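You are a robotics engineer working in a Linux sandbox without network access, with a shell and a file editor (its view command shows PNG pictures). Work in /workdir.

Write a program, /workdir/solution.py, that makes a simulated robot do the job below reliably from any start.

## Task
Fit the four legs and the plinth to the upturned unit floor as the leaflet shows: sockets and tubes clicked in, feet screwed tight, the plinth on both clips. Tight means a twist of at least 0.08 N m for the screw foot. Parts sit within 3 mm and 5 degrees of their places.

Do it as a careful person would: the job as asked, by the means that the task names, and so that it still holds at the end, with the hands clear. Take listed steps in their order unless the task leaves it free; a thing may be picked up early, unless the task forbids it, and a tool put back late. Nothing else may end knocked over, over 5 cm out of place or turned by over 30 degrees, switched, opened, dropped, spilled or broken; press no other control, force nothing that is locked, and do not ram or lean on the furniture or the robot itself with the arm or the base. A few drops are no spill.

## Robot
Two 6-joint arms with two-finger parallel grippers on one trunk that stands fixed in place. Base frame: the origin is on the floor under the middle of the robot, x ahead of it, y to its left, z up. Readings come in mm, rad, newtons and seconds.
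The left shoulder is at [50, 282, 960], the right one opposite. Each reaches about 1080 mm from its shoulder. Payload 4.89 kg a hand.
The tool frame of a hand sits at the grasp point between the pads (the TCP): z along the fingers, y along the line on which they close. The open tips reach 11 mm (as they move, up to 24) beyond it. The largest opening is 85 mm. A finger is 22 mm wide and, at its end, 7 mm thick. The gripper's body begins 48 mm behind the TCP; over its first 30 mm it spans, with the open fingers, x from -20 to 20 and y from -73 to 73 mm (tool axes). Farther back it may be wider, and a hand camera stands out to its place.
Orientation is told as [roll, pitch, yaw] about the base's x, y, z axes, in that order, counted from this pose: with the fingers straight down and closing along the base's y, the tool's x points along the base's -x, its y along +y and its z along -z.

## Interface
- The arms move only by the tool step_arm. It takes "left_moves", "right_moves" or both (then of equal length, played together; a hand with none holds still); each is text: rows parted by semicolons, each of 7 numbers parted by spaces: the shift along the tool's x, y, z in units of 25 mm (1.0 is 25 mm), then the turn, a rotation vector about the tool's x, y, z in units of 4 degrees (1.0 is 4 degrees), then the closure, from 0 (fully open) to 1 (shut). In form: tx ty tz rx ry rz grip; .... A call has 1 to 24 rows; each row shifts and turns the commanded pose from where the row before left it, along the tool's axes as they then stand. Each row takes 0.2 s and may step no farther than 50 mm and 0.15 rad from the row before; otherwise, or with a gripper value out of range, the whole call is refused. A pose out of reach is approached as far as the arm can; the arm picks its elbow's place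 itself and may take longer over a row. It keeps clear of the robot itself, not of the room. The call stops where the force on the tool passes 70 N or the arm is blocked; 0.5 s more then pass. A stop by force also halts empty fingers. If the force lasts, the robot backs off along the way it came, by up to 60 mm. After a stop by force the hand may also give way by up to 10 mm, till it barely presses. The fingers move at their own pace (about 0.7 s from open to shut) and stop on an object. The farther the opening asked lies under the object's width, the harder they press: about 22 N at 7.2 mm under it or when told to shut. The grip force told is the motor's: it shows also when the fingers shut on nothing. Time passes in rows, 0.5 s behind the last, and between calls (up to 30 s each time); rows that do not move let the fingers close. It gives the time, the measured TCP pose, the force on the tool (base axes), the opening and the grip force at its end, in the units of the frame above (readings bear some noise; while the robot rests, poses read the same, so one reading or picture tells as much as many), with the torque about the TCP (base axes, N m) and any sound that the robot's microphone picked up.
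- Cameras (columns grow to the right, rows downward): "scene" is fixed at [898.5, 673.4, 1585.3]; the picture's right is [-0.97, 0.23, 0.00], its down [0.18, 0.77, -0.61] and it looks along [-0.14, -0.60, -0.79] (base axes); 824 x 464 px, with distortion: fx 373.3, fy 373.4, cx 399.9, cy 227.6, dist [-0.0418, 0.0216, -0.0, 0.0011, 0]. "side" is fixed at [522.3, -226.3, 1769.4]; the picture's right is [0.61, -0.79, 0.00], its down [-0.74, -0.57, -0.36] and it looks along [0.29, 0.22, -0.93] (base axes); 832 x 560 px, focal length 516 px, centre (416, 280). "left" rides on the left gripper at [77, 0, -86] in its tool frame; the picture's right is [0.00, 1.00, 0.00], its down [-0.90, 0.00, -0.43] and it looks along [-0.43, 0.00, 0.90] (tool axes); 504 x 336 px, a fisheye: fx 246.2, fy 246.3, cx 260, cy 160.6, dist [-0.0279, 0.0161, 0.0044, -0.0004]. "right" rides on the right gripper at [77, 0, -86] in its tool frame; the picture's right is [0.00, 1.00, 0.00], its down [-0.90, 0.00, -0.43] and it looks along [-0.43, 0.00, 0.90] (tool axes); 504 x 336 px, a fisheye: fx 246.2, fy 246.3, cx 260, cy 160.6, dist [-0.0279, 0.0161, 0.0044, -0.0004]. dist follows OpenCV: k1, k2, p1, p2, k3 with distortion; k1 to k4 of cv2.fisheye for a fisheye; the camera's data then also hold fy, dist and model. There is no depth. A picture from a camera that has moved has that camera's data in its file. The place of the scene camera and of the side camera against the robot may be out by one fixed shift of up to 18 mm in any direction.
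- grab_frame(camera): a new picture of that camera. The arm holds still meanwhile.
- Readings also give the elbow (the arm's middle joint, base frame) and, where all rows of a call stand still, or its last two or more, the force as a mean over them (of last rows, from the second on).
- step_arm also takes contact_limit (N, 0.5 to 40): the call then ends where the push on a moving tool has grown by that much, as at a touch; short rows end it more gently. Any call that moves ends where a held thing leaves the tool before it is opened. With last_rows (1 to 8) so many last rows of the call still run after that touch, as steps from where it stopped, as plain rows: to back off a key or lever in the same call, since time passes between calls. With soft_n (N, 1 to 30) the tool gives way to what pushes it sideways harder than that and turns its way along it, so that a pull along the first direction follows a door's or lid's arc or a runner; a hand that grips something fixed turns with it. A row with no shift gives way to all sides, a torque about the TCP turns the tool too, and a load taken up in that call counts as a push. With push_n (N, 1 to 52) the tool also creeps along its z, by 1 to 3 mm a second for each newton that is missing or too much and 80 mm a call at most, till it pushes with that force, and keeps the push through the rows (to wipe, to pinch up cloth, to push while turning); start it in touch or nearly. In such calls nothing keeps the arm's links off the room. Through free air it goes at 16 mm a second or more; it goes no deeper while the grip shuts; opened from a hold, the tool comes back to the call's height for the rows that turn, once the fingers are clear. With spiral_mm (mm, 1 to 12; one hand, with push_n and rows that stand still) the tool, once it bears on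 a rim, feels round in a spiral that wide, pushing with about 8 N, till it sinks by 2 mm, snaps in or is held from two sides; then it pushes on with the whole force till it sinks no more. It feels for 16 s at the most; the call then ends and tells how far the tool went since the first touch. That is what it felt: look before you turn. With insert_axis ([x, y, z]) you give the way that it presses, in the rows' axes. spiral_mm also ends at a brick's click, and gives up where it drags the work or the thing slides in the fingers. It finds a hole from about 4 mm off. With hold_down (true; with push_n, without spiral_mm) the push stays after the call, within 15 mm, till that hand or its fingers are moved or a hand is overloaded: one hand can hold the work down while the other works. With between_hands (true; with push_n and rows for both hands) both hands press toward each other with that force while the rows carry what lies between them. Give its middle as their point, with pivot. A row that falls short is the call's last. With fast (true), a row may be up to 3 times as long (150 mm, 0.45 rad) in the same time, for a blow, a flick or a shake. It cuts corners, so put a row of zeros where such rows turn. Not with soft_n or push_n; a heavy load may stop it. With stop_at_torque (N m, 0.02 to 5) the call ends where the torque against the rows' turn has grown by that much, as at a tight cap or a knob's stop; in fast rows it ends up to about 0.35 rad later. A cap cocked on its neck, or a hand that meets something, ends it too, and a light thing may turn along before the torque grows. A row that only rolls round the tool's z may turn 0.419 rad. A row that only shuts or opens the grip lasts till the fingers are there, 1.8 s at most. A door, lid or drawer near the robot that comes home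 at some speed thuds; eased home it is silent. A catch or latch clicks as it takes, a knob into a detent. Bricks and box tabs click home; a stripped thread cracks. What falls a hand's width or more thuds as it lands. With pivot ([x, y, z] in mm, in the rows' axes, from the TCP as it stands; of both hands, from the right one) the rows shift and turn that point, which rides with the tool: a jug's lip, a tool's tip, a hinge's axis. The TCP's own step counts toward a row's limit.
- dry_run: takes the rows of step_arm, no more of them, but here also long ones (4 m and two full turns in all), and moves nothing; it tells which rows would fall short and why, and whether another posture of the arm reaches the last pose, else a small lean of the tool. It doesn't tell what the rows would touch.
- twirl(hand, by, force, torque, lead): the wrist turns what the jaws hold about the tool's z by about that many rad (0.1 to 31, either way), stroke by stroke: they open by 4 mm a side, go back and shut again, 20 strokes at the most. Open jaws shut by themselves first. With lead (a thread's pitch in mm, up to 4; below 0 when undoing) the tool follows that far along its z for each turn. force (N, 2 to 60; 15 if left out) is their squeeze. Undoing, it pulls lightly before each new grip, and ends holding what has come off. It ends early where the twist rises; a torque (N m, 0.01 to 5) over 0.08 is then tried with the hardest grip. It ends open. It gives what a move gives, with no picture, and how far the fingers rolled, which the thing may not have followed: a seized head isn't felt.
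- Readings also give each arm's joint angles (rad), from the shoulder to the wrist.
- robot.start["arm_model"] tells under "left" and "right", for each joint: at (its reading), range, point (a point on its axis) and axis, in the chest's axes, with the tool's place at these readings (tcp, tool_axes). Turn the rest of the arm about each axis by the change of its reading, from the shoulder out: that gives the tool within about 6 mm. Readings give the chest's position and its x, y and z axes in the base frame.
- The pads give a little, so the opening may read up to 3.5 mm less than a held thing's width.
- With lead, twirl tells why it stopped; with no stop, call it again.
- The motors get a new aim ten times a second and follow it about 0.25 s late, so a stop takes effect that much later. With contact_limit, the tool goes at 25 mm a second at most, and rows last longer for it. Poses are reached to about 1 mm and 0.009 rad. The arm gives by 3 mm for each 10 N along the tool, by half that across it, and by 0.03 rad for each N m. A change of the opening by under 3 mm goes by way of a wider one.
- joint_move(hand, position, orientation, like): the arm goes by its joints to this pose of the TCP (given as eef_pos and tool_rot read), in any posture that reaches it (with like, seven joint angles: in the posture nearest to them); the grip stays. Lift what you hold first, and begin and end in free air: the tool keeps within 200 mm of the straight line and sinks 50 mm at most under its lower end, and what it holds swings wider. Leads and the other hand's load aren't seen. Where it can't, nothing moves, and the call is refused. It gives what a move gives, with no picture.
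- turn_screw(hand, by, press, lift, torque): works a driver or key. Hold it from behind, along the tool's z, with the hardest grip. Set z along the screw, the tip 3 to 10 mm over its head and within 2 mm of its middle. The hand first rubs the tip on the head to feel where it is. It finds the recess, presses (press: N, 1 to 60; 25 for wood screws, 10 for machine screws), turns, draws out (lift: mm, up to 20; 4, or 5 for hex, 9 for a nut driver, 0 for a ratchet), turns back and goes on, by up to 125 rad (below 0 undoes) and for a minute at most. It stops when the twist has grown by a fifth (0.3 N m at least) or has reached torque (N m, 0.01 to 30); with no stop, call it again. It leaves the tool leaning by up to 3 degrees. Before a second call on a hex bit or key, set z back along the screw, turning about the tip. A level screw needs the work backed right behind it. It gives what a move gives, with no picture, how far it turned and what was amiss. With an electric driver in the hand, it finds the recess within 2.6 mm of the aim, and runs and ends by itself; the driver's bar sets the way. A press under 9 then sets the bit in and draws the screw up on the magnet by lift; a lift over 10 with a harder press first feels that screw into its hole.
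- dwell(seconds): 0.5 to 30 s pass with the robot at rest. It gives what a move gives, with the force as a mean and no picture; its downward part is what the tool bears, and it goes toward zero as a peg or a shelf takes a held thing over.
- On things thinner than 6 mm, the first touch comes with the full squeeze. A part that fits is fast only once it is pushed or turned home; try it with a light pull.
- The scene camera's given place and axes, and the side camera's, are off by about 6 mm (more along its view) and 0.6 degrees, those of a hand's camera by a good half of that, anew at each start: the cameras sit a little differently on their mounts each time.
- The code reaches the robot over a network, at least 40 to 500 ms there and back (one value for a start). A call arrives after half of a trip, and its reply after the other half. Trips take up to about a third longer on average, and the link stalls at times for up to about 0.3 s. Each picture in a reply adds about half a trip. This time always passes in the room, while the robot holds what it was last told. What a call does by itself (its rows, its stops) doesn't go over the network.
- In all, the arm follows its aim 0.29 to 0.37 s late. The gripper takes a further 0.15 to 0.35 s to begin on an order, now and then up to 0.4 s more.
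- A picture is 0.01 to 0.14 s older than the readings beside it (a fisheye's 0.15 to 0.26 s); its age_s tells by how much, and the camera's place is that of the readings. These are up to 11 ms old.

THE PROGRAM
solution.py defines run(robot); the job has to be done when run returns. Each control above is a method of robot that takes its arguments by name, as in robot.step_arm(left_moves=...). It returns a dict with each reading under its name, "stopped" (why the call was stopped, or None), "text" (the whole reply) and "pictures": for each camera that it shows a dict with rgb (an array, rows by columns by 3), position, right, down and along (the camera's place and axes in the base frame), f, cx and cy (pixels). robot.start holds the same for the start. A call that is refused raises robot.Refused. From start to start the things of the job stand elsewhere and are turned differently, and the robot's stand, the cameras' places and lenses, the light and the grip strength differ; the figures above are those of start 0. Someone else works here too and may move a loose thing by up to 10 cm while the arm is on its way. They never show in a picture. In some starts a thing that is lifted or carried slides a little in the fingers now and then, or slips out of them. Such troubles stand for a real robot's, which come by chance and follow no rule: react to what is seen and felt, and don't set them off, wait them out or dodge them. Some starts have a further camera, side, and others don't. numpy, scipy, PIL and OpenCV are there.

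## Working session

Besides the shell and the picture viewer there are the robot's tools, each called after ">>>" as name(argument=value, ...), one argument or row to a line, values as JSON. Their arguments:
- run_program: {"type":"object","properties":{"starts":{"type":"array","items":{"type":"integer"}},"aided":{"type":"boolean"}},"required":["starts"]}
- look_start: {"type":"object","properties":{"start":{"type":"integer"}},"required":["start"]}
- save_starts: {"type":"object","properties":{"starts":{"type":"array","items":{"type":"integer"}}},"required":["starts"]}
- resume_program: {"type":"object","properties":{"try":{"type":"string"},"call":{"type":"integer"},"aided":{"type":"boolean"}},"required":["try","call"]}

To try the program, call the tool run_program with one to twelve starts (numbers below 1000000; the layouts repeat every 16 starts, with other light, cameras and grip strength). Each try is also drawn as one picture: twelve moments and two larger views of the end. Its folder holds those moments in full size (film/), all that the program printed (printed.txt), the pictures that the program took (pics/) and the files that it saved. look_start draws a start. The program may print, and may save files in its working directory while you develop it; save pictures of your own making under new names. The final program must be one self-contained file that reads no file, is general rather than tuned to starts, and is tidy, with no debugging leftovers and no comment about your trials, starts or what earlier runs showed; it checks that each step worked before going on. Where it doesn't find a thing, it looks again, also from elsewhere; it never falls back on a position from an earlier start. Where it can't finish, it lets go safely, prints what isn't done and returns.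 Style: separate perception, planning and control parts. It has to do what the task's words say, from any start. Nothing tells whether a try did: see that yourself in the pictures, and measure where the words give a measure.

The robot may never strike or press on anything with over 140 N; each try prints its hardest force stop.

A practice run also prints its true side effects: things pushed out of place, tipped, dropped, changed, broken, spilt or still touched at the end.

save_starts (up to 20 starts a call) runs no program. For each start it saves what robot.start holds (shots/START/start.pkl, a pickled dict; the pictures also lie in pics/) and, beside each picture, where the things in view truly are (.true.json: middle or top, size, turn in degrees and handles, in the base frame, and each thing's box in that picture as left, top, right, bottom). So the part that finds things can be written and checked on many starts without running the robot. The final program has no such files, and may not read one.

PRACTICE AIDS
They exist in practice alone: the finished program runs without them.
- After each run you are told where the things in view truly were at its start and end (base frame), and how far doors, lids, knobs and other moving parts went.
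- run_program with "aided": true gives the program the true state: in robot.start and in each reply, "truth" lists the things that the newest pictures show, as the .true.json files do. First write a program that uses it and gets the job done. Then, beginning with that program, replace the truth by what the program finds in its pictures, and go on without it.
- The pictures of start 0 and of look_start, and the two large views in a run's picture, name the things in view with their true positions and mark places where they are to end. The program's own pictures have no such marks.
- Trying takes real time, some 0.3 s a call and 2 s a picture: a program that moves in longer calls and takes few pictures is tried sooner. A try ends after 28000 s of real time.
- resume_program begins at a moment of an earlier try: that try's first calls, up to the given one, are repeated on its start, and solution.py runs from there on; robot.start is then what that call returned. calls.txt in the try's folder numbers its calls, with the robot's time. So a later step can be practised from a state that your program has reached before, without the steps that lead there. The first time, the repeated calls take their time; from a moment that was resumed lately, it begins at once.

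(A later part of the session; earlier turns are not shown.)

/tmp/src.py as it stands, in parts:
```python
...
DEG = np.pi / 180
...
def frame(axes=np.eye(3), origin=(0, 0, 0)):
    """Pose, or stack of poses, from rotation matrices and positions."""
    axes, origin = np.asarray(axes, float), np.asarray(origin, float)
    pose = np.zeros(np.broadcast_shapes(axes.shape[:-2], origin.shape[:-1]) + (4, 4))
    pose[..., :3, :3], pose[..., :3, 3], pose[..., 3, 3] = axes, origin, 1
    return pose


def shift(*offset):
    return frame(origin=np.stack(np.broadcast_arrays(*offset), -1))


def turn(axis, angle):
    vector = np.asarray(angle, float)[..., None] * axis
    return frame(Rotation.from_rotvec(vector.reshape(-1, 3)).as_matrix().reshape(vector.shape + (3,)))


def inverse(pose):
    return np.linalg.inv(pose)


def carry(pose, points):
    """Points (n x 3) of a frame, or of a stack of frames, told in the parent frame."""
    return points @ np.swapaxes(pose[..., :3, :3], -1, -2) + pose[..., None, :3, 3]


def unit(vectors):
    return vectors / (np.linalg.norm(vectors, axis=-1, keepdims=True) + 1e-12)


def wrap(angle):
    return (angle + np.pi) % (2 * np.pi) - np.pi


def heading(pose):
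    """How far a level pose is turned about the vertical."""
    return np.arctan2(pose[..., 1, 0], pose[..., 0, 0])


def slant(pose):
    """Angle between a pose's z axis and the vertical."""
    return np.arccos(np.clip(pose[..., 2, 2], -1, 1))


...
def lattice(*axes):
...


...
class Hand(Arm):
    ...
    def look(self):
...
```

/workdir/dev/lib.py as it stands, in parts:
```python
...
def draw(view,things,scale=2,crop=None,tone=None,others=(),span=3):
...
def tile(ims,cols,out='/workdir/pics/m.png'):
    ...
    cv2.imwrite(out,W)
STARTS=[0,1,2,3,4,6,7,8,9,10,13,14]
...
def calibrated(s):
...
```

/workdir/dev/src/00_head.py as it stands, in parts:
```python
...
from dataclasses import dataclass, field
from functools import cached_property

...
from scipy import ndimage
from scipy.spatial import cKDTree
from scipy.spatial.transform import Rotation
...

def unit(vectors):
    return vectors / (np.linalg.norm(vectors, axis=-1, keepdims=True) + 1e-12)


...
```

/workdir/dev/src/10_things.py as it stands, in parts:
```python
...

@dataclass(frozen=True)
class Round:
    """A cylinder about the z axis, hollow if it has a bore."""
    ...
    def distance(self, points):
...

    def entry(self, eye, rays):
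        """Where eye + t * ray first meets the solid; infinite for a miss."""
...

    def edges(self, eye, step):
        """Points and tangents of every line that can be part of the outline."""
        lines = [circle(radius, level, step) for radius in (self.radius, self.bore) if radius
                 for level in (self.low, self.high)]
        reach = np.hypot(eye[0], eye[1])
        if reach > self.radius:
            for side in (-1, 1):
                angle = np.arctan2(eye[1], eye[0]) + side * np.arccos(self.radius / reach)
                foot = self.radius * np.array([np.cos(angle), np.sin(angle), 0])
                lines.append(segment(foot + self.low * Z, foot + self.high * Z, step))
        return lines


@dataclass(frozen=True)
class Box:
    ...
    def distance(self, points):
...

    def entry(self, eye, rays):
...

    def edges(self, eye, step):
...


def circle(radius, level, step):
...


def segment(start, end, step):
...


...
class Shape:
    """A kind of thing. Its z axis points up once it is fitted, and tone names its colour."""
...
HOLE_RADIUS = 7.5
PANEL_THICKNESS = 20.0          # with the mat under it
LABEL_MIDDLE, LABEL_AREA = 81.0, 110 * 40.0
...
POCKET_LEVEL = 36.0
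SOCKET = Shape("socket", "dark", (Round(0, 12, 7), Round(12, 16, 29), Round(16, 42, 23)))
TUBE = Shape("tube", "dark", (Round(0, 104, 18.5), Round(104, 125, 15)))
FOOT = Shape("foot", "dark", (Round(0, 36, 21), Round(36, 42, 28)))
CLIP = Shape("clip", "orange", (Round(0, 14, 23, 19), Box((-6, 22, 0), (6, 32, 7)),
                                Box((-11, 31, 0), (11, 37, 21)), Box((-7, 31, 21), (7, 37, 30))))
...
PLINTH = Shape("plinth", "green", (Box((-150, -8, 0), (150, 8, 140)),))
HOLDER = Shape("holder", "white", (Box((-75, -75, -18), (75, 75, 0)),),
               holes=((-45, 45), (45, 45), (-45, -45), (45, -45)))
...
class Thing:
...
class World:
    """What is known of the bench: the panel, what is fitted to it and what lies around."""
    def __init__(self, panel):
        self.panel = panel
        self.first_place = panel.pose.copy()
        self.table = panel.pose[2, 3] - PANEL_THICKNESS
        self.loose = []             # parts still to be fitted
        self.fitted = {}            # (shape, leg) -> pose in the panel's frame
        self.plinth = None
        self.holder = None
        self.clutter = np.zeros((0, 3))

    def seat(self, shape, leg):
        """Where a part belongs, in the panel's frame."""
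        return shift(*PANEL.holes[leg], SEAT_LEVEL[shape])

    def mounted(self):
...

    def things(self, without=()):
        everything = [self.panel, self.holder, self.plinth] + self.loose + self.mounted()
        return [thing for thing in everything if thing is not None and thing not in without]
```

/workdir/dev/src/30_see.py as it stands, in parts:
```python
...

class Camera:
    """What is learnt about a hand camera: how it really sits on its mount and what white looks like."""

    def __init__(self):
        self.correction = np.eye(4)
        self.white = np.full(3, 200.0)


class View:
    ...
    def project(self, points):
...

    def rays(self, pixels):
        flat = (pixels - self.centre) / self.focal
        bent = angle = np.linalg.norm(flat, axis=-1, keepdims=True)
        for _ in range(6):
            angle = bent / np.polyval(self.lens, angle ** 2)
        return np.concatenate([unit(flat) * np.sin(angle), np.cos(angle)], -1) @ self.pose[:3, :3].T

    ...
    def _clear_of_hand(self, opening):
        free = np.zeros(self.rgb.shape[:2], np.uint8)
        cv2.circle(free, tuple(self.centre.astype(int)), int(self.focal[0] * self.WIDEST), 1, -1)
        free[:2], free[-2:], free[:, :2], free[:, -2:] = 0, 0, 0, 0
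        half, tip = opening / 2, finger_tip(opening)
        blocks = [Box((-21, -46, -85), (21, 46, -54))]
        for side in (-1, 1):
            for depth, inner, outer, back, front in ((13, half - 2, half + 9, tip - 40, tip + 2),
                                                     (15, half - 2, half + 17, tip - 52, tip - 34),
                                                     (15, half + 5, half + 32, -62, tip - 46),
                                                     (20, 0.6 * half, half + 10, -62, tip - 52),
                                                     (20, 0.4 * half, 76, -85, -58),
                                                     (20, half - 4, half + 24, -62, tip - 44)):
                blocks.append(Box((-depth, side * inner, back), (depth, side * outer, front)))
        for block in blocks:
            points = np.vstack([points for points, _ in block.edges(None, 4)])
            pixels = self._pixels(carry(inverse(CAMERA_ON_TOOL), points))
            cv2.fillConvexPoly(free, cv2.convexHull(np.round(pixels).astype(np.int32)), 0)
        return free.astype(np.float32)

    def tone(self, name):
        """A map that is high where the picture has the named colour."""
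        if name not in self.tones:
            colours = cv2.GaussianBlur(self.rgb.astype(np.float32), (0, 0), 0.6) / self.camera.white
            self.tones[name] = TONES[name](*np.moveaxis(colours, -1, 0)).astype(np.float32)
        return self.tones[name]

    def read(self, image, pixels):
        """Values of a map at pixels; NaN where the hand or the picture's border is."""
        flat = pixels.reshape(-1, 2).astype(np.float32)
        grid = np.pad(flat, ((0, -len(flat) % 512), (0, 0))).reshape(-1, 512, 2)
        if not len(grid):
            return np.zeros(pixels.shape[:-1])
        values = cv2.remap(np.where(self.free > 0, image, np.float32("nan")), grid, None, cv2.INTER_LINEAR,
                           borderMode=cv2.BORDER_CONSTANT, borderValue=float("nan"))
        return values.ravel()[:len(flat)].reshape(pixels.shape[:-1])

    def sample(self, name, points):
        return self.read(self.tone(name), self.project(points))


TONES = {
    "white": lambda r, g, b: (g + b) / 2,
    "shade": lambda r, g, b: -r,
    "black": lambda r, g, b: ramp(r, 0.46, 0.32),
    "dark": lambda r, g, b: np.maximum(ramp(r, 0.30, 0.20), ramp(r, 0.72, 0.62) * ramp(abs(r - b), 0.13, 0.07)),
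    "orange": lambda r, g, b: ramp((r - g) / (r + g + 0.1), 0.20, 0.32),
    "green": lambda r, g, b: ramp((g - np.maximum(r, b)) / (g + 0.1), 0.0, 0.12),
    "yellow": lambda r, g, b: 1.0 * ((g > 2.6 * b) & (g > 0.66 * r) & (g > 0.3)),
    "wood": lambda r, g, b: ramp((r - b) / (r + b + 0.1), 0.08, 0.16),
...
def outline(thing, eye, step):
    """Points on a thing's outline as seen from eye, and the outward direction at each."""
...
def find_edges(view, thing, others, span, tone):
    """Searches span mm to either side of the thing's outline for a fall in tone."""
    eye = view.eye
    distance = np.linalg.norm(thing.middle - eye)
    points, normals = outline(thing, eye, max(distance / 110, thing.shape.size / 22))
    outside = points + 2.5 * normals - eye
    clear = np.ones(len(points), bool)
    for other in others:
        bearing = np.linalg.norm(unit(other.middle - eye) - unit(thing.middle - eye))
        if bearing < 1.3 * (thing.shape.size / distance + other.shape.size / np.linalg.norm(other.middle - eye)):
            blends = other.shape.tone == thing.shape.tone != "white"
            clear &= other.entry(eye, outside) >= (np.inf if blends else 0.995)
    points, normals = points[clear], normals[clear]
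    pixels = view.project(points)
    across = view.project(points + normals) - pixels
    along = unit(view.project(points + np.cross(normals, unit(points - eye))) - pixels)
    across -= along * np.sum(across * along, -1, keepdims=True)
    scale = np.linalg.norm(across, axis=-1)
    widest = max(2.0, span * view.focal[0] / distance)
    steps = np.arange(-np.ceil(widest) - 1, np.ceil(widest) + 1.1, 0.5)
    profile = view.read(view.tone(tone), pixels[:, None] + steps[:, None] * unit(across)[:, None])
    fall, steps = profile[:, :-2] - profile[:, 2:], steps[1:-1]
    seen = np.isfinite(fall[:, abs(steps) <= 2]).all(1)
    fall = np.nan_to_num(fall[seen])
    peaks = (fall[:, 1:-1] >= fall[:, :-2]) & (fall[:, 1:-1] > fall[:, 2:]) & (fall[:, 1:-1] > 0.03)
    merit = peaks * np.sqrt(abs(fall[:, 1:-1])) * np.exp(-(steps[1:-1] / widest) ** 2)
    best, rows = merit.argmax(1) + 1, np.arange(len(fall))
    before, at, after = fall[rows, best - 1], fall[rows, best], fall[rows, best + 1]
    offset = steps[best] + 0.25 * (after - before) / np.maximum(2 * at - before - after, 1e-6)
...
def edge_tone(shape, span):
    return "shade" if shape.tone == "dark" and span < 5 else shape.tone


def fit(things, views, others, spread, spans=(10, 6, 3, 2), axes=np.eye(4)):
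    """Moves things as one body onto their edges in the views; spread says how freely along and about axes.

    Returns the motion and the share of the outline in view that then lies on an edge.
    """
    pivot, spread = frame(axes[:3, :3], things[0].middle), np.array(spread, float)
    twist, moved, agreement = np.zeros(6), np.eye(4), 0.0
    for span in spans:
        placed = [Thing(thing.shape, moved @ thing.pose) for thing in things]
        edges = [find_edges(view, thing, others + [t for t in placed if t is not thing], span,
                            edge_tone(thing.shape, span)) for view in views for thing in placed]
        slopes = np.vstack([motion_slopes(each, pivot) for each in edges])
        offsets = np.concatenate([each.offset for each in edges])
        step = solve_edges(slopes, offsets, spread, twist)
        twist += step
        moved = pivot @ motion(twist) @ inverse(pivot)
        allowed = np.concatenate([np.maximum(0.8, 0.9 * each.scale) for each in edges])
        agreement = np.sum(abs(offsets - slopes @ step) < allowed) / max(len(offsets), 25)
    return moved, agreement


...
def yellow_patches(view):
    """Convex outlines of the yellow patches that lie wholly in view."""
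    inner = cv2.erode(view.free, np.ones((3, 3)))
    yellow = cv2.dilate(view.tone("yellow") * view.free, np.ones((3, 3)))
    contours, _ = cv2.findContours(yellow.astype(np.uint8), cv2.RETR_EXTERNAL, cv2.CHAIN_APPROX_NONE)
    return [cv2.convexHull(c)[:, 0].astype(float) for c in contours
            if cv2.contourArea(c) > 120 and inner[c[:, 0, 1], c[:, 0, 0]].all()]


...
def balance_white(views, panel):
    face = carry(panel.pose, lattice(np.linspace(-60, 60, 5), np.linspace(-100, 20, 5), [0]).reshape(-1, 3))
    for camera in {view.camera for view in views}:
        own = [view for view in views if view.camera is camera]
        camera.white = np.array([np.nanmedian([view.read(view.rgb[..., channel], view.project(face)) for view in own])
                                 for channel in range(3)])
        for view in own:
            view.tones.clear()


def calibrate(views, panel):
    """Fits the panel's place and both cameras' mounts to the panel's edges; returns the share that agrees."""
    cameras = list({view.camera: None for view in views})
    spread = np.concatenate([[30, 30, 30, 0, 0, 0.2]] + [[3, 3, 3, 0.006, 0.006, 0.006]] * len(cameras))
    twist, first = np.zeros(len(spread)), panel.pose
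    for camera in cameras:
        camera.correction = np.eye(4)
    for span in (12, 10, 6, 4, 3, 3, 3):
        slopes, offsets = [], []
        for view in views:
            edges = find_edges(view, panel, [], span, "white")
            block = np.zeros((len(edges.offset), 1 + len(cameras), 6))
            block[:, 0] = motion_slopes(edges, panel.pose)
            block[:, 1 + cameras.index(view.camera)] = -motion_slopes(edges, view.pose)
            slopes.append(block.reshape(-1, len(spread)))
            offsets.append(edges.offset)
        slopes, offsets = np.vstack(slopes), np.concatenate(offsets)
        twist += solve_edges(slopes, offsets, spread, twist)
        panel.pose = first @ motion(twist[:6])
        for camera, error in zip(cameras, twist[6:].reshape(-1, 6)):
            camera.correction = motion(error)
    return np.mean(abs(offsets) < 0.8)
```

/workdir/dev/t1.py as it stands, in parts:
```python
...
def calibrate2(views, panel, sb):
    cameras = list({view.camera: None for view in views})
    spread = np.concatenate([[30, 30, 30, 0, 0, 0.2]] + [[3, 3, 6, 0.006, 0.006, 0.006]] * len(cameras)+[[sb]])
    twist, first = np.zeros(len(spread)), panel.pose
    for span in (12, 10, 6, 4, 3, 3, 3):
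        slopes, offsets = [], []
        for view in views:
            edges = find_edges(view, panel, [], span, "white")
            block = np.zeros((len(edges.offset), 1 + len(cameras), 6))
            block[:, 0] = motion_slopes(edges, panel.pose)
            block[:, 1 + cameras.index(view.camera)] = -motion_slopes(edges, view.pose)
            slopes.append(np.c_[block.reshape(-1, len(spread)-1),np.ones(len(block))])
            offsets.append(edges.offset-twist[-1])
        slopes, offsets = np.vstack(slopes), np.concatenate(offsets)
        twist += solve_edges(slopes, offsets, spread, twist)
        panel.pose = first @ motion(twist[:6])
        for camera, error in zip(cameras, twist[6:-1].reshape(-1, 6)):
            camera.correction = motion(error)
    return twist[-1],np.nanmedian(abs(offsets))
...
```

```bash
cd /workdir/dev/src; python - <<'EOF'
f='30_see.py'; s=open(f).read()
s=s.replace('''    "white": lambda r, g, b: (g + b) / 2,
    "shade": lambda r, g, b: -r,''','''    "white": lambda r, g, b: ((g + b) / 2) ** 1.5,
    "shade": lambda r, g, b: -r ** 1.5,''')
s=s.replace("[[3, 3, 3, 0.006, 0.006, 0.006]]","[[3, 3, 6, 0.006, 0.006, 0.006]]")
a=s.index("    def tone(self, name):"); b=s.index("TONES = {")
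s=s[:a]+'''    def tone(self, name):
        """A map that is high where the picture has the named colour, and NaN where the hand is."""
        if name not in self.tones:
            colours = cv2.GaussianBlur(self.rgb.astype(np.float32), (0, 0), 0.6) / self.camera.white
            self.tones[name] = np.where(self.free, TONES[name](*np.moveaxis(colours, -1, 0)), np.nan).astype(np.float32)
        return self.tones[name]

    def read(self, name, pixels):
        flat = pixels.reshape(-1, 2).astype(np.float32)
        grid = np.pad(flat, ((0, 512 - len(flat) % 512), (0, 0))).reshape(-1, 512, 2)
        values = cv2.remap(self.tone(name), grid, None, cv2.INTER_LINEAR, borderValue=np.nan)
        return values.ravel()[:len(flat)].reshape(pixels.shape[:-1])

    def sample(self, name, points, screens=()):
        """The tone at points; NaN where they are out of sight or behind one of the screens."""
        values = self.read(name, self.project(points))
        for screen in screens:
            seen = np.isfinite(values)
            values[seen] = np.where(screen.entry(self.eye, points[seen] - self.eye) < 0.99, np.nan, values[seen])
        return values


'''+s[b:]
s=s.replace("view.read(view.tone(tone), pixels","view.read(tone, pixels").replace("return free.astype(np.float32)","return free")
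s=s.replace('''cv2.dilate(view.tone("yellow") * view.free, np.ones((3, 3)))''','''cv2.dilate(np.uint8(view.tone("yellow") > 0), np.ones((3, 3)))''').replace("yellow.astype(np.uint8)","yellow")
s=s.replace('''TONES = {
''','''TONES = {
    "r": lambda r, g, b: r,
    "g": lambda r, g, b: g,
    "b": lambda r, g, b: b,
''')
s=s.replace('''        camera.white = np.array([np.nanmedian([view.read(view.rgb[..., channel], view.project(face)) for view in own])
                                 for channel in range(3)])
''','''        camera.white = camera.white * [np.nanmedian([view.sample(channel, face) for view in own]) for channel in "rgb"]
''')
s+='''

# ---- things that stand or lie around

def consensus(views, tone, points, screens=()):
    """Mean tone at each point over the views that see it, played down where they are few."""
    total, count = np.zeros(points.shape[:-1]), np.zeros(points.shape[:-1])
    for view in views:
        values = view.sample(tone, points, screens)
        total += np.nan_to_num(values)
        count += np.isfinite(values)
    return total / np.maximum(count, 3)


def best_views(views, thing, count):
    """The views that show the thing whole and largest."""
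    rim = carry(thing.pose, thing.shape.rim[::7])
    merit = np.array([np.isfinite(view.sample("r", rim)).mean() ** 3 / np.linalg.norm(view.eye - thing.middle)
                      for view in views])
    return [views[index] for index in np.argsort(-merit)[:count] if merit[index] > 0.1 * merit.max()]


def bench_grid(level, step, window):
    (x0, x1), (y0, y1) = window
    return lattice(np.arange(x0, x1, step), np.arange(y0, y1, step), np.atleast_1d(level))


def find_plinth(views, table):
    """The plinth standing on its long edge, its pockets toward its own -y; None if it isn't seen."""
    points = bench_grid(table + 130, 5, BENCH)[:, :, 0]
    labels, count = ndimage.label(consensus(views, "green", points) > 0.7)
    if not count:
        return None
    ridge = points[labels == 1 + np.bincount(labels.ravel())[1:].argmax()]
    along = np.linalg.svd(ridge - ridge.mean(0), full_matrices=False)[2][0]
    plinth = Thing(PLINTH, shift(*ridge.mean(0)[:2], table + 6) @ turn(Z, np.arctan2(along[1], along[0])))
    plinth.views = best_views(views, plinth, 10)
    moved, agreement = fit([plinth], plinth.views, [], (30, 30, 5, 0, 0, 0.2), (25, 15, 8, 4, 3))
    poses = moved @ plinth.pose @ turn(Z, [0, np.pi])
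    pockets = np.array([[x, -16, POCKET_LEVEL + 11] for x in (-105, -95, -85, 85, 95, 105)])
    shade = [consensus(views, "black", carry(pose, pockets), [Thing(PLINTH, pose)]).mean() for pose in poses]
    plinth.pose = poses[np.argmax(shade)]
    return plinth if agreement > 0.5 else None


def find_holder(views, world):
    """The block with four holes in which some sockets come; None if there is none to be seen."""
    points = bench_grid(world.table + 18, 2.5, BENCH)[:, :, 0]
    shade = consensus(views, "black", points)
    spots = ndimage.uniform_filter(shade, 3) - ndimage.maximum_filter(shade, footprint=np.pad(np.zeros((13, 13)), 1, constant_values=1))
    holes = list(points[(spots > 0.3) & (spots == ndimage.maximum_filter(spots, 9))])
    holes += [part.pose[:3, 3] for part in world.loose if part.shape is SOCKET and part.pose[2, 3] > world.table + 3]
    holes, pattern, best, most = np.reshape(holes, (-1, 3))[:, :2], np.pad(HOLDER.holes, ((0, 0), (0, 1))), None, 2
    for a, b in itertools.permutations(holes, 2):
        if abs(np.linalg.norm(b - a) - 90) < 6:
            pose = shift(*(a + b) / 2, world.table + 18) @ turn(Z, np.arctan2(*(b - a)[::-1])) @ shift(0, 45, 0)
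            matches = np.sum(cKDTree(holes).query(carry(pose, pattern)[:, :2])[0] < 7)
            if matches > most:
                best, most = pose, matches
    return None if best is None else Thing(HOLDER, best)


def textured_points(views):
    """Points in space that two views show with the same look."""
    sift, features, points = cv2.SIFT_create(contrastThreshold=0.03), [], [np.zeros((0, 3))]
    for view in views:
        marks, looks = sift.detectAndCompute(cv2.cvtColor(view.rgb, cv2.COLOR_RGB2GRAY), view.free)
        if len(marks) > 1:
            features.append((view.eye, view.rays(np.array([mark.pt for mark in marks])), unit(np.sqrt(looks))))
    for (eye_a, rays_a, looks_a), (eye_b, rays_b, looks_b) in itertools.combinations(features, 2):
        on_line = abs(unit(np.cross(rays_a, eye_b - eye_a)) @ rays_b.T) < 0.005
        alike = looks_a @ looks_b.T * on_line
        match = alike.argmax(1)
        a, b = rays_a, rays_b[match]
        normal = np.cross(a, b)
        depth = np.sum(np.cross(eye_b - eye_a, b) * normal, 1) / (np.sum(normal ** 2, 1) + 1e-9)
        good = (alike.max(1) > 0.9) & (np.linalg.norm(normal, axis=1) > 0.2) & (depth > 100) & (depth < 900)
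        points.append(eye_a + (a * depth[:, None])[good])
    return np.vstack(points)


def find_boards(views, world):
    """Printed boards that stand on the bench, such as the leaflet, as boxes to keep clear of."""
    points = textured_points(views)
    points = points[(points[:, 2] > world.table + 40) & (points[:, 2] < world.table + 360)]
    for thing in world.things():
        points = points[thing.distance(points) > 15]
    boards, random = [], np.random.default_rng(0)
    while len(points) > 40:
        tree = cKDTree(points)
        seeds = points[random.integers(len(points), size=600)]
        pairs = points[np.take_along_axis(tree.query(seeds, 40)[1], random.integers(10, 40, size=(600, 2)), 1)]
        normals = unit(np.cross(pairs[:, 0] - seeds, pairs[:, 1] - seeds))
        offsets = points - seeds[:, None]
        near = (abs(np.sum(offsets * normals[:, None], -1)) < 5) & (np.linalg.norm(offsets, axis=-1) < 300)
        sheet = near[np.argmax(near.sum(1) * (abs(normals[:, 2]) < 0.8) * (np.linalg.norm(normals, axis=1) > 0.5))]
        if sheet.sum() < 40:
            break
        for _ in range(3):
            middle = points[sheet].mean(0)
            normal = np.linalg.svd(points[sheet] - middle, full_matrices=False)[2][2]
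            sheet = (abs((points - middle) @ normal) < 6) & (cKDTree(points[sheet]).query(points)[0] < 60)
        normal *= np.sign(normal[2])
        level = unit(np.cross(Z, normal))
        pose = frame(np.column_stack([level, np.cross(normal, level), normal]), middle)
        low, high = np.percentile(carry(inverse(pose), points[sheet]), (1, 99), axis=0)
        foot = (world.table - middle[2]) / max(pose[2, 1], 0.3)
        box = Box((low[0] - 35, foot, -150), (high[0] + 35, high[1] + 35, 3))
        boards.append(Thing(Shape("board", "white", (box,)), pose))
        points = points[(boards[-1].distance(points) > 20) & ~sheet]
    return boards


# How each part can come to rest: (tilt from upright, turns about its own axis, how unlikely).
RESTS = {
    SOCKET: ((0, (0,), 0), (27, (0,), 0), (103, (0,), 0.06), (180, (0,), 0.06)),
    TUBE: ((0, (0,), 0), (90, (0,), 0.06)),
    FOOT: ((0, (0,), 0), (79, (0,), 0.06), (180, (0,), 0.06)),
    CLIP: ((0, (0,), 0), (165, (90,), 0.06), (90, (-35, 35, 145, 215), 0.06)),
}
VOXEL = 5.0


def resting_poses(shape):
    """Poses of a part resting on level ground with its middle over the origin: (pose, rest, handicap)."""
    for index, (tilt, rolls, handicap) in enumerate(RESTS[shape]):
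        headings = np.arange(0, 360, 20) if tilt % 180 or shape is CLIP else [0]
        for yaw, roll in itertools.product(headings, rolls):
            pose = turn(Z, yaw * DEG) @ turn(Y, tilt * DEG) @ turn(Z, roll * DEG) @ shift(*-shape.middle)
            yield shift(0, 0, -carry(pose, shape.rim)[:, 2].min()) @ pose, index, handicap


def stencil(thing):
    """Some voxels inside a thing and some close around it."""
    cells = lattice(np.arange(-16, 17), np.arange(-16, 17), np.arange(30))
    depth = thing.distance((cells + 0.5 * Z) * VOXEL)
    sheltered = np.flip(np.maximum.accumulate(np.flip(depth < 0, 2), 2), 2)
    random = np.random.default_rng(0)
    groups = cells[depth < (0 if thing.shape is CLIP else -2)], cells[(depth > 5) & (depth < 12) & ~sheltered]
    return [random.permutation(group)[:70] for group in groups]


def propose(shapes, views, world, window, screens):
    """Guesses (score, thing, rest, handicap) where the views agree on a part's colour, best first."""
    points = bench_grid(world.table + VOXEL * (np.arange(36) + 0.5), VOXEL, np.array(window) + (-80, 80))
    tone, volume = shapes[0].tone, np.zeros(points.shape[:-1], np.float32)
    seeds = consensus(views, tone, points[:, :, [2, 6]], screens).max(-1) > 0.7
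    for known in world.loose + world.mounted():
        seeds &= known.distance(points[:, :, 4]) > 4
    inner = (slice(16, -16),) * 2
    seeds = ndimage.binary_opening(seeds, np.ones((2, 2)) if tone == "dark" else np.ones((1, 1)))
    near = ndimage.binary_dilation(seeds, iterations=4)
    volume[near] = consensus(views, tone, points[near], screens)
    spots = np.argwhere(ndimage.binary_dilation(seeds, iterations=3)[inner]) + 16
    starts, strides = np.ravel_multi_index((*spots.T, 0), volume.shape), np.array(volume.strides) // 4
    raised = np.max([thing.distance(points[tuple(spots.T)][:, 2]) < 5 for thing in (world.panel, world.holder) if thing], 0)
    guesses = []
    for shape in shapes:
        for pose, rest, handicap in resting_poses(shape):
            inside, around = (cells @ strides for cells in stencil(Thing(shape, pose)))
            for level in (0, 1, 4) if shape is SOCKET and rest == 0 else (0, 4):
                cells = (starts + level)[:, None]
                score = volume.ravel()[cells + inside].mean(1) - 0.7 * volume.ravel()[cells + around].mean(1)
                score = np.where(raised | (level < 4), score, 0)
                while len(score) and score.max() > 0.42:
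                    spot = spots[score.argmax()]
                    place = shift(*points[spot[0], spot[1], 0, :2], world.table + level * VOXEL) @ pose
                    guesses.append((score.max(), Thing(shape, place), rest, handicap))
                    score[np.linalg.norm(spots - spot, axis=1) < 7] = 0
    return sorted(guesses, key=lambda guess: -guess[0])


def likeness(part, views, others):
    """How well the colours within a part's outline suit it, from 0 to 1."""
    core = carry(part.pose, part.shape.rim[::3] * (0.8, 0.8, 0.8) + 0.2 * part.shape.middle)
    if part.shape is CLIP:
        core = carry(part.pose, np.vstack([circle(21, 7, 8)[0], [[0, 34, 10], [0, 34, 20]]]))
    screens = [other for other in others if other.shape.tone != part.shape.tone]
    values = np.array([view.sample(part.shape.tone, core, screens) for view in views])
    fill = np.nansum(values) / max(np.isfinite(values).sum(), 1)
    facing = [view for view in views if unit(view.eye - part.middle) @ part.pose[:3, 2] > 0.6]
    if part.shape in (SOCKET, FOOT) and facing:
        top = np.nanmedian([view.sample("r", carry(part.pose, circle(9, 42, 5)[0])) for view in facing])
        fill *= 0.5 if (top > 0.28) != (part.shape is FOOT) else 1
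    return fill


def settle(part, views, others, spans=(9, 5, 3, 2)):
    """Fits a loose part to the views; returns how well it suits them, from 0 to 1."""
    upright = abs(part.pose[2, 2]) > 0.999
    spread = (10, 10, 3, 0.03, 0.03, 0.4) if upright else (10, 10, 3, 0.3, 0.3, 0.3)
    moved, agreement = fit([part], views, others, spread, spans)
    part.pose = moved @ part.pose
    return agreement * likeness(part, views, others)


def find_parts(shapes, views, world, window):
    """Parts of these shapes (all of one tone) within the window that the world does not yet know."""
    screens = [thing for thing in [world.plinth] + world.boards if thing]
    guesses, found = propose(shapes, views, world, window, screens), []
    while guesses:
        centre = guesses[0][1].middle
        rivals = {}
        for score, part, rest, handicap in guesses:
            if np.linalg.norm((part.middle - centre)[:2]) < 22 and score > guesses[0][0] - 0.2:
                rivals.setdefault((part.shape, rest), []).append((part, handicap))
        others, chosen = world.things() + found, best_views(views, guesses[0][1], 7)
        trials = [trial for group in rivals.values() for trial in group[:2]]
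        merits = [settle(part, chosen, others) - handicap for part, handicap in trials]
        part = trials[np.argmax(merits)][0]
        part.views, part.merit = chosen, max(merits)
        if part.merit > 0.5 and all(other.distance(part.middle[None])[0] > 8 for other in others):
            found.append(part)
            guesses = [guess for guess in guesses if part.distance(guess[1].middle[None])[0] > 14]
        guesses = [guess for guess in guesses if np.linalg.norm((guess[1].middle - centre)[:2]) >= 22]
    return sorted(found, key=lambda part: -part.merit)
'''
s=s.replace("class Camera:","BENCH = ((120, 1220), (-700, 700))       # the x and y range within the arms' reach\n\n\nclass Camera:")
open(f,'w').write(s)
f='10_things.py'; s=open(f).read()
s=s.replace("        self.clutter = np.zeros((0, 3))\n","        self.boards = []\n").replace("self.plinth] + self.loose","self.plinth] + self.boards + self.loose")
s=s.replace("now is\n","now is\n    merit: float = 1.0                              # how well it suits them\n").replace("PANEL_THICKNESS = 20.0 ","PANEL_THICKNESS = 19.5 ")
s=s.replace("@dataclass(frozen=True)\nclass Shape","@dataclass(frozen=True, eq=False)\nclass Shape")
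open(f,'w').write(s)
EOF
cd /workdir; cat >> dev/lib.py <<'EOF'
def compare(parts,T):
    out=[]; left=list(parts)
    for t in T:
        n=[k for k in ('socket','tube','foot','clip') if k in t['name']]
        if not n: continue
        def c(p): return carry(p.pose,np.array([[0,7,15.]]))[0] if p.shape is CLIP else p.middle
        p=min(left,key=lambda p:np.linalg.norm(c(p)-t['centre']),default=None)
        if p is None or np.linalg.norm(c(p)-t['centre'])>25: out.append(f"MISS {n[0]} {t['centre']} T{t['tilt']}"); continue
        left.remove(p); e=c(p)-t['centre']; dt=slant(p.pose)/DEG-t['tilt']; dy=wrap(heading(p.pose)-t['yaw']*DEG)/DEG if p.shape is CLIP and t['tilt']<5 else 0
        if p.shape.name!=n[0] or np.linalg.norm(e)>2.5 or abs(dt)>4 or abs(dy)>4 or p.merit<.7: out.append(f"{n[0]}{'' if p.shape.name==n[0] else '->'+p.shape.name} {[int(x) for x in t['centre']]} T{t['tilt']} e{e.round(1)} dt{dt:.0f} dy{dy:.0f} m{p.merit:.2f}")
    return out+[f'EXTRA {p.shape.name} {p.middle.round()} T{slant(p.pose)/DEG:.0f} m{p.merit:.2f}' for p in left]
EOF
cat > dev/t2.py <<'EOF'
exec(open('/workdir/dev/lib.py').read())
for s in [int(a) for a in sys.argv[1:]] or STARTS:
    views,T,st,p,a=calibrated(s); w=World(p); t0=time.time()
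    w.plinth=find_plinth(views,w.table); t=[t for t in T if 'plinth' in t['name'] and 'clip' not in t['name']][0]
    w.boards=find_boards(views,w); t1=time.time()
    w.loose+=find_parts((SOCKET,TUBE,FOOT),views,w,BENCH); w.loose+=find_parts((CLIP,),views,w,BENCH); t2=time.time()
    w.holder=find_holder(views,w)
    print(s,'plinth',w.plinth and (carry(w.plinth.pose,np.array([[0,-4,70.]]))[0]-t['centre'],round(float(heading(w.plinth.pose)/DEG),1)),'holder',w.holder and (w.holder.pose[:2,3],round(float(heading(w.holder.pose)/DEG))),len(w.boards),f'{t1-t0:.0f} {t2-t1:.0f} {time.time()-t2:.0f}s')
    for l in compare(w.loose,T): print('    ',l)
EOF
python dev/t2.py 0 1 2 9
```

```text
0 plinth (array([-4.9,  0.2, -1.2]), 179.7) holder (array([740.1, 349.7]), 0) 2 1 36 0s
     clip [927, -158, 735] T0 e[ 0.8 -0.7 -2. ] dt5 dy-1 m0.61
     clip [919, -269, 735] T0 e[-0.7 -2.9 -1.5] dt5 dy-2 m0.50
     tube [916, 292, 782] T0 e[ 0.5 -0.7 -0.4] dt1 dy0 m0.70
     tube [618, 313, 782] T0 e[-0.3  0.4 -0.8] dt1 dy0 m0.53
1 plinth None holder (array([640., 300.]), 0) 2 2 26 0s
     clip [787, -220, 735] T0 e[ 0.3  2.2 -1.5] dt3 dy-0 m0.58
     clip [824, -318, 735] T0 e[-0.7 -0.  -1.3] dt3 dy2 m0.59
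     socket [588, 191, 742] T23 e[-1.1 -0.  -0.8] dt1 dy0 m0.58
2 plinth (array([-2. ,  0.1, -1.6]), 179.6) holder (array([740., 350.]), 0) 2 2 41 0s
     clip [859, -189, 735] T0 e[ 1.5 -0.8 -1.7] dt4 dy-0 m0.51
     clip [958, -287, 735] T0 e[ 0.9 -0.8 -2.8] dt2 dy0 m0.54
     socket [692, 463, 741] T27 e[-0.5  0.3 -0.8] dt1 dy0 m0.64
     socket [634, 323, 741] T27 e[-0.5  0.6 -0.8] dt-1 dy0 m0.66
     socket [840, 249, 741] T0 e[-0.   0.1 -0.4] dt5 dy0 m0.76
     tube [629, 182, 782] T0 e[-0.5  0.2 -1.7] dt1 dy0 m0.50
     foot [630, 32, 741] T0 e[ 0.6 -0.1 -1.7] dt0 dy0 m0.68
     foot [792, -290, 741] T0 e[ 0.4 -1.  -1.7] dt0 dy0 m0.65
9 plinth (array([ 2.7,  0.6, -4.5]), -90.4) holder (array([ 350., -160.]), 0) 1 1 34 0s
     clip [855, 23, 735] T0 e[ 0.6 -1.5 -1. ] dt4 dy4 m0.52
     clip [992, -92, 735] T0 e[ 1.  -0.3 -1.5] dt4 dy-0 m0.60
     socket [404, -263, 741] T28 e[-0.  -0.8 -1. ] dt-6 dy0 m0.78
     tube [420, -36, 782] T0 e[-0.8 -1.5 -0.7] dt2 dy0 m0.55
     tube [218, -232, 782] T0 e[ 0.1 -0.4  1.5] dt0 dy0 m0.55
```

```bash
cd /workdir; cat > dev/t3.py <<'EOF'
exec(open('/workdir/dev/lib.py').read())
import cProfile,pstats
views,T,st,p,a=calibrated(0); w=World(p)
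w.plinth=find_plinth(views,w.table); w.boards=find_boards(views,w)
pr=cProfile.Profile(); pr.enable()
w.loose+=find_parts((SOCKET,TUBE,FOOT),views,w,BENCH); w.loose+=find_parts((CLIP,),views,w,BENCH)
pr.disable(); 
S=pstats.Stats(pr); 
for k,v in sorted(S.stats.items(),key=lambda kv:-kv[1][3])[:9]: print(k[2],v[0],round(v[3],1),end='; ')
w.holder=find_holder(views,w)
def crop(v,t,r,sc,tone=None,things=None):
    u=v.project(t.middle[None])[0]; return draw(v,things or [t],sc,(u[0]-r,u[1]-r*.75,u[0]+r,u[1]+r*.75),tone=tone,others=w.things(without=[t]))
ims=[]
c=[t for t in w.loose if t.shape is CLIP][0]; tb=min([t for t in w.loose if t.shape is TUBE],key=lambda t:t.merit)
ims+=[crop(c.views[0],c,30,6),crop(c.views[0],c,30,6,'orange'),crop(tb.views[0],tb,60,3),crop(tb.views[1],tb,60,3,'dark')]
ims+=[crop(w.plinth.views[0],w.plinth,120,1.5),crop(w.plinth.views[1],w.plinth,120,1.5,'green'),crop(best_views(views,w.holder,2)[0],w.holder,72,2.5)]
v=views[6]; im=cv2.resize(v.rgb[...,::-1],None,fx=.72,fy=.72)
for b in w.boards:
    for u in v.project(carry(b.pose,b.shape.rim)): cv2.circle(im,tuple((u*.72).astype(int)),1,(0,0,255),-1)
    print(b.pose[:3,3],b.pose[:3,2].round(2).tolist(),np.round(b.shape.solids[0].low),np.round(b.shape.solids[0].high),b.top)
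tile(ims+[im],4)
EOF
python dev/t3.py
```

```text
find_parts 2 61.5; settle 708 49.7; fit 708 47.4; find_edges 16732 43.8; outline 16732 19.0; entry 86677 9.9; propose 2 8.8; edges 40232 8.0; norm 1491545 7.8; [1064.5 -118.9  824. ] [-0.86, -0.0, 0.5] [-178. -120. -150.] [257. 206.   3.] 1003.78446639198
[1076.2 -536.7  846. ] [-0.86, 0.0, 0.5] [-116. -146. -150.] [274. 146.   3.] 973.9000524819813
```

View /workdir/pics/m.png

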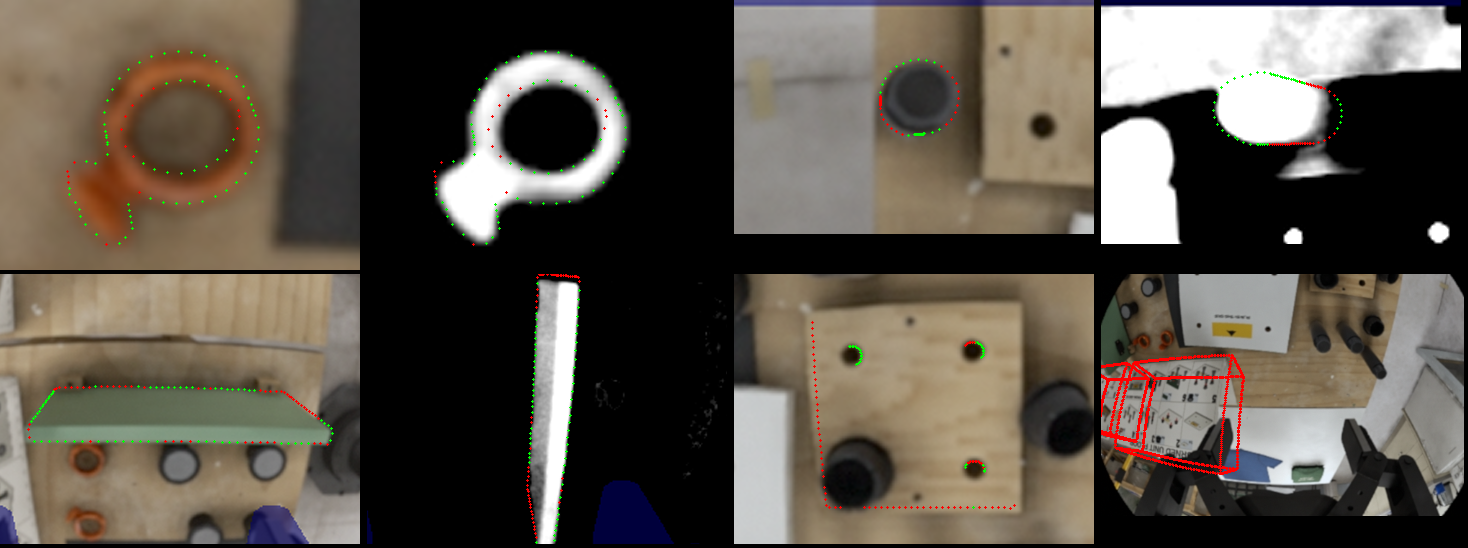

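```bash
cd /workdir/dev/src; python - <<'EOF'
def sub(f,*pairs):
    s=open(f).read()
    for a,b in zip(pairs[::2],pairs[1::2]):
        assert a in s,(f,a)
        s=s.replace(a,b)
    open(f,'w').write(s)
open('../sub.py','w').write('''def sub(f,*pairs):
    f='/workdir/dev/src/'+f; s=open(f).read()
    for a,b in zip(pairs[::2],pairs[1::2]):
        assert a in s,(f,a)
        s=s.replace(a,b)
    open(f,'w').write(s)
def between(f,a,b,new):
    f='/workdir/dev/src/'+f; s=open(f).read(); i=s.index(a); j=s.index(b,i+1) if b else len(s)
    open(f,'w').write(s[:i]+new+s[j:])
''')
exec(open('../sub.py').read())
sub('00_head.py',"from functools import cached_property","from functools import cache, cached_property",
'''def unit(vectors):
    return vectors / (np.linalg.norm(vectors, axis=-1, keepdims=True) + 1e-12)''','''def length(vectors):
    return np.sqrt(np.einsum("...i,...i", vectors, vectors))


def unit(vectors):
    return vectors / (length(vectors)[..., None] + 1e-12)''')
sub('10_things.py','''    def edges(self, eye, step):
        corners = np.array(list(itertools.product(*zip(self.low, self.high))), float)
        return [segment(a, b, step) for a, b in itertools.combinations(corners, 2) if np.sum(a != b) == 1]


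def circle(''','''    def edges(self, eye, step):
        return [box_edges(self, step)]


@cache
def box_edges(box, step):
    corners = np.array(list(itertools.product(*zip(box.low, box.high))), float)
    lines = [segment(a, b, step) for a, b in itertools.combinations(corners, 2) if np.sum(a != b) == 1]
    return tuple(np.vstack(column) for column in zip(*lines))


@cache
def circle(''',"        self.boards = []\n","        self.boards = []\n        self.table_outline = None\n",
'''    def seat(self''','''    def over_table(self, points):
        """How far inside the table's outline points lie."""
        return -(points[..., :2] @ self.table_outline[:, :2].T + self.table_outline[:, 2]).max(-1)

    def seat(self''')
sub('00_head.py',"import cKDTree","import ConvexHull, cKDTree")
sub('30_see.py','''    "yellow":''','''    "orange edge": lambda r, g, b: r - 1.35 * g,
    "green edge": lambda r, g, b: 2 * (g - r),
    "yellow":''','"shade": lambda','"dark edge": lambda',
'''    return "shade" if shape.tone == "dark" and span < 5 else shape.tone''','''    """A wide search goes by the thing's colour, a narrow one by a map that keeps edges in their place."""
    return shape.tone + " edge" if span < 5 and shape.tone != "white" else shape.tone''',
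"max(distance / 110, thing.shape.size / 22))","round(max(1, distance / 100, thing.shape.size / 22)))",
"np.maximum(0.8, 0.9 * each.scale)","np.maximum(1.0, each.scale)",
'''def find_plinth(''','''def find_table(views, level):
    """The wooden top round the work, as the lines (a, b, c) of its convex outline."""
    points = bench_grid(level, 10, BENCH)[:, :, 0]
    wood = ndimage.binary_opening(consensus(views, "wood", points) > 0.75, np.ones((3, 3)))
    labels, _ = ndimage.label(ndimage.binary_dilation(wood, iterations=5))
    top = wood & (labels == 1 + np.bincount(labels[wood])[1:].argmax())
    return ConvexHull(points[top][:, :2]).equations


def find_plinth(''',
"    for known in world.loose + world.mounted():\n","    seeds &= world.over_table(points[:, :, 0]) > -15\n    for known in world.loose + world.mounted():\n",
"for pose, rest, handicap in resting_poses(shape):\n            inside, around = (cells @ strides for cells in stencil(Thing(shape, pose)))",
"for pose, rest, handicap, voxels in resting_poses(shape):\n            inside, around = (cells @ strides for cells in voxels)")
between('30_see.py','def resting_poses','def propose','''@cache
def resting_poses(shape):
    """Ways for a part to rest on level ground, its middle over the origin: (pose, rest, handicap, stencil)."""
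    ways = []
    for index, (tilt, rolls, handicap) in enumerate(RESTS[shape]):
        headings = np.arange(0, 360, 24) if tilt % 180 or shape is CLIP else [0]
        for yaw, roll in itertools.product(headings, rolls):
            pose = turn(Z, yaw * DEG) @ turn(Y, tilt * DEG) @ turn(Z, roll * DEG) @ shift(*-shape.middle)
            pose[2, 3] -= carry(pose, shape.rim)[:, 2].min()
            ways.append((pose, index, handicap, stencil(Thing(shape, pose))))
    return ways


def stencil(thing):
    """Some voxels inside a thing and some close around it."""
    high = np.minimum(abs(carry(thing.pose, thing.shape.rim)).max(0) / VOXEL + 3, (16, 16, 30)).astype(int)
    cells = lattice(np.arange(-high[0], high[0] + 1), np.arange(-high[1], high[1] + 1), np.arange(high[2]))
    depth = thing.distance((cells + 0.5 * Z) * VOXEL)
    sheltered = np.flip(np.maximum.accumulate(np.flip(depth < 0, 2), 2), 2)
    random = np.random.default_rng(0)
    groups = cells[depth < (0 if thing.shape is CLIP else -2)], cells[(depth > 5) & (depth < 12) & ~sheltered]
    return [random.permutation(group)[:70] for group in groups]


''')
s=open('30_see.py').read()
import re
s=re.sub(r"np\.linalg\.norm\(([^()]*(?:\([^()]*(?:\([^()]*\))?[^()]*\))?[^()]*?), axis=-?1\)",r"length(\1)",s)
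s=s.replace("np.linalg.norm(flat, axis=-1, keepdims=True)","length(flat)[..., None]").replace("np.linalg.norm(","length(")
open('30_see.py','w').write(s)
sub('30_see.py','''        trials = [trial for group in rivals.values() for trial in group[:2]]
        merits = [settle(part, chosen, others) - handicap for part, handicap in trials]
''','''        others = [other for other in others if other.distance(centre[None])[0] < 200]
        trials = [trial for group in rivals.values() for trial in group[:2]]
        rough = np.array([settle(part, chosen[:4], others, (9, 4)) - handicap for part, handicap in trials])
        trials = [trials[index] for index in np.argsort(-rough)[:3] if rough[index] > max(rough.max() - 0.2, 0.25)]
        merits = [settle(part, chosen, others, (6, 3, 2)) - handicap for part, handicap in trials]
''','''        part = trials[np.argmax(merits)][0]
        part.views, part.merit = chosen, max(merits)
        if part.merit > 0.5 and all(other.distance(part.middle[None])[0] > 8 for other in others):
''','''        part = trials[np.argmax(merits)][0] if trials else None
        if part and max(merits) > 0.35 and all(other.distance(part.middle[None])[0] > 2 for other in others):
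            part.views, part.merit = chosen, max(merits)
''')
EOF
cd /workdir; sed -i 's/w=World(p); t0/w=World(p); w.table_outline=find_table(views,w.table); t0/' dev/t2.py; sed -i 's/p.merit<.7/p.merit<.6/' dev/lib.py; (python dev/t2.py 0 1 2 3 4 6 > /tmp/a &  python dev/t2.py 7 8 9 10 13 14 > /tmp/b; wait); cat /tmp/a /tmp/b
```

```text
0 plinth (array([-0.8, -0. ,  0.3]), 180.0) holder (array([740.1, 349.7]), 0) 2 4 11 0s
     clip [919, -269, 735] T0 e[-0.9 -0.9  1.4] dt3 dy-4 m0.66
     tube [618, 313, 782] T0 e[-0.4  0.3 -0.9] dt1 dy0 m0.54
     EXTRA tube [675.  47. 731.] T99 m0.40
     EXTRA socket [690. 190. 731.] T59 m0.38
     EXTRA tube [ 671. -110.  732.] T80 m0.37
     EXTRA socket [682. 135. 731.] T55 m0.36
1 plinth (array([-0.1,  0.3, -1.1]), 179.9) holder (array([640., 300.]), 0) 2 5 8 0s
     EXTRA tube [572.  -1. 724.] T86 m0.41
     EXTRA tube [573. 136. 725.] T86 m0.41
2 plinth (array([-0.1, -0.2, -0.9]), 179.9) holder (array([740., 350.]), 0) 1 3 9 0s
     socket [634, 323, 741] T27 e[-0.7  0.8  0.1] dt-7 dy0 m0.64
     EXTRA tube [674.  77. 726.] T87 m0.52
     EXTRA tube [674. -49. 724.] T87 m0.47
     EXTRA tube [673. 157. 727.] T84 m0.44
     EXTRA tube [896. 196. 728.] T78 m0.35
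3 plinth (array([ 0.1,  0.4, -0.5]), -180.0) holder (array([640.1, 250.3]), -90) 2 2 9 0s
     socket [739, 252, 741] T27 e[-0.2  0.5 -1.2] dt151 dy0 m0.60
     EXTRA tube [574.  55. 722.] T90 m0.58
     EXTRA tube [ 618. -201.  718.] T92 m0.53
     EXTRA tube [573. -74. 723.] T86 m0.53
     EXTRA tube [641. 372. 734.] T87 m0.38
     EXTRA tube [ 795. -198.  727.] T80 m0.38
     EXTRA tube [ 704. -198.  728.] T76 m0.36
4 plinth (array([ 0.5, -0.8, -0.9]), 179.9) holder (array([740., 450.]), 0) 2 2 9 0s
     EXTRA tube [897.  -3. 722.] T89 m0.57
     EXTRA tube [673. 103. 724.] T87 m0.52
     EXTRA tube [673. 255. 724.] T86 m0.50
6 plinth (array([ 0.6,  0.5, -0.4]), 180.0) holder (array([740.1, 300. ]), -90) 2 4 8 0s
     socket [625, 358, 741] T27 e[-0.4 -0.5 -2.9] dt-12 dy0 m0.57
     tube [771, 190, 782] T0 e[-0.9 -1.1 -0.8] dt2 dy0 m0.57
7 plinth (array([-1. ,  0.7, -0.9]), 179.9) holder (array([690., 300.]), 0) 2 4 9 0s
     EXTRA tube [ 641. -235.  739.] T93 m0.38
8 plinth (array([-0.8,  1.2,  0.1]), 180.0) holder (array([739.7, 249.9]), -90) 2 2 11 0s
     EXTRA tube [673.   1. 723.] T88 m0.66
     EXTRA tube [673. -84. 722.] T89 m0.49
     EXTRA tube [ 813. -302.  745.] T98 m0.42
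     EXTRA tube [ 771. -198.  724.] T79 m0.42
     EXTRA socket [ 934. -189.  728.] T52 m0.42
     EXTRA tube [ 872. -201.  719.] T90 m0.40
9 plinth (array([ 0.1, -0.6, -1.2]), -90.0) holder (array([ 350., -160.]), 0) 1 4 8 0s
     socket [404, -263, 741] T28 e[-0.  -0.6  0.2] dt-25 dy0 m0.60
     tube [420, -36, 782] T0 e[-0.3 -1.6 -0.8] dt2 dy0 m0.60
     EXTRA tube [ 677. -227.  723.] T87 m0.64
     EXTRA tube [ 757. -227.  725.] T86 m0.49
     EXTRA tube [ 580. -225.  725.] T83 m0.43
     EXTRA tube [ 866. -186.  738.] T100 m0.43
     EXTRA tube [1013. -202.  737.] T89 m0.41
     EXTRA socket [ 508. -218.  729.] T1 m0.38
10 plinth (array([ 0.1,  0.3, -0.5]), 180.0) holder (array([740., 350.]), 0) 2 4 9 0s
     MISS clip [635.0, -185.0, 735.0] T0
     socket [641, 391, 741] T27 e[-0.1  0.6  0.1] dt151 dy0 m0.72
     socket [640, 278, 741] T27 e[-1.3  0.1  0.2] dt153 dy0 m0.72
     EXTRA tube [672.  99. 724.] T87 m0.42
     EXTRA foot [1113.  139.  744.] T90 m0.41
     EXTRA tube [1082.  165.  739.] T96 m0.36
13 plinth (array([ 0.2,  0.8, -1. ]), 180.0) holder (array([689.6, 399.9]), -90) 2 2 8 0s
     tube [585, 179, 783] T4 e[ 1.3 -0.1 -1.3] dt1 dy0 m0.54
     EXTRA tube [622.  95. 723.] T88 m0.39
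14 plinth (array([-0.6,  0.1, -1.1]), -180.0) holder (array([690., 300.]), 0) 2 2 11 0s
     socket [572, 225, 741] T27 e[ 0.1 -0.2 -0.9] dt-11 dy0 m0.67
     EXTRA tube [896. 106. 722.] T80 m0.48
     EXTRA tube [1007.   43.  739.] T87 m0.48
     EXTRA tube [892.  20. 729.] T72 m0.37
```

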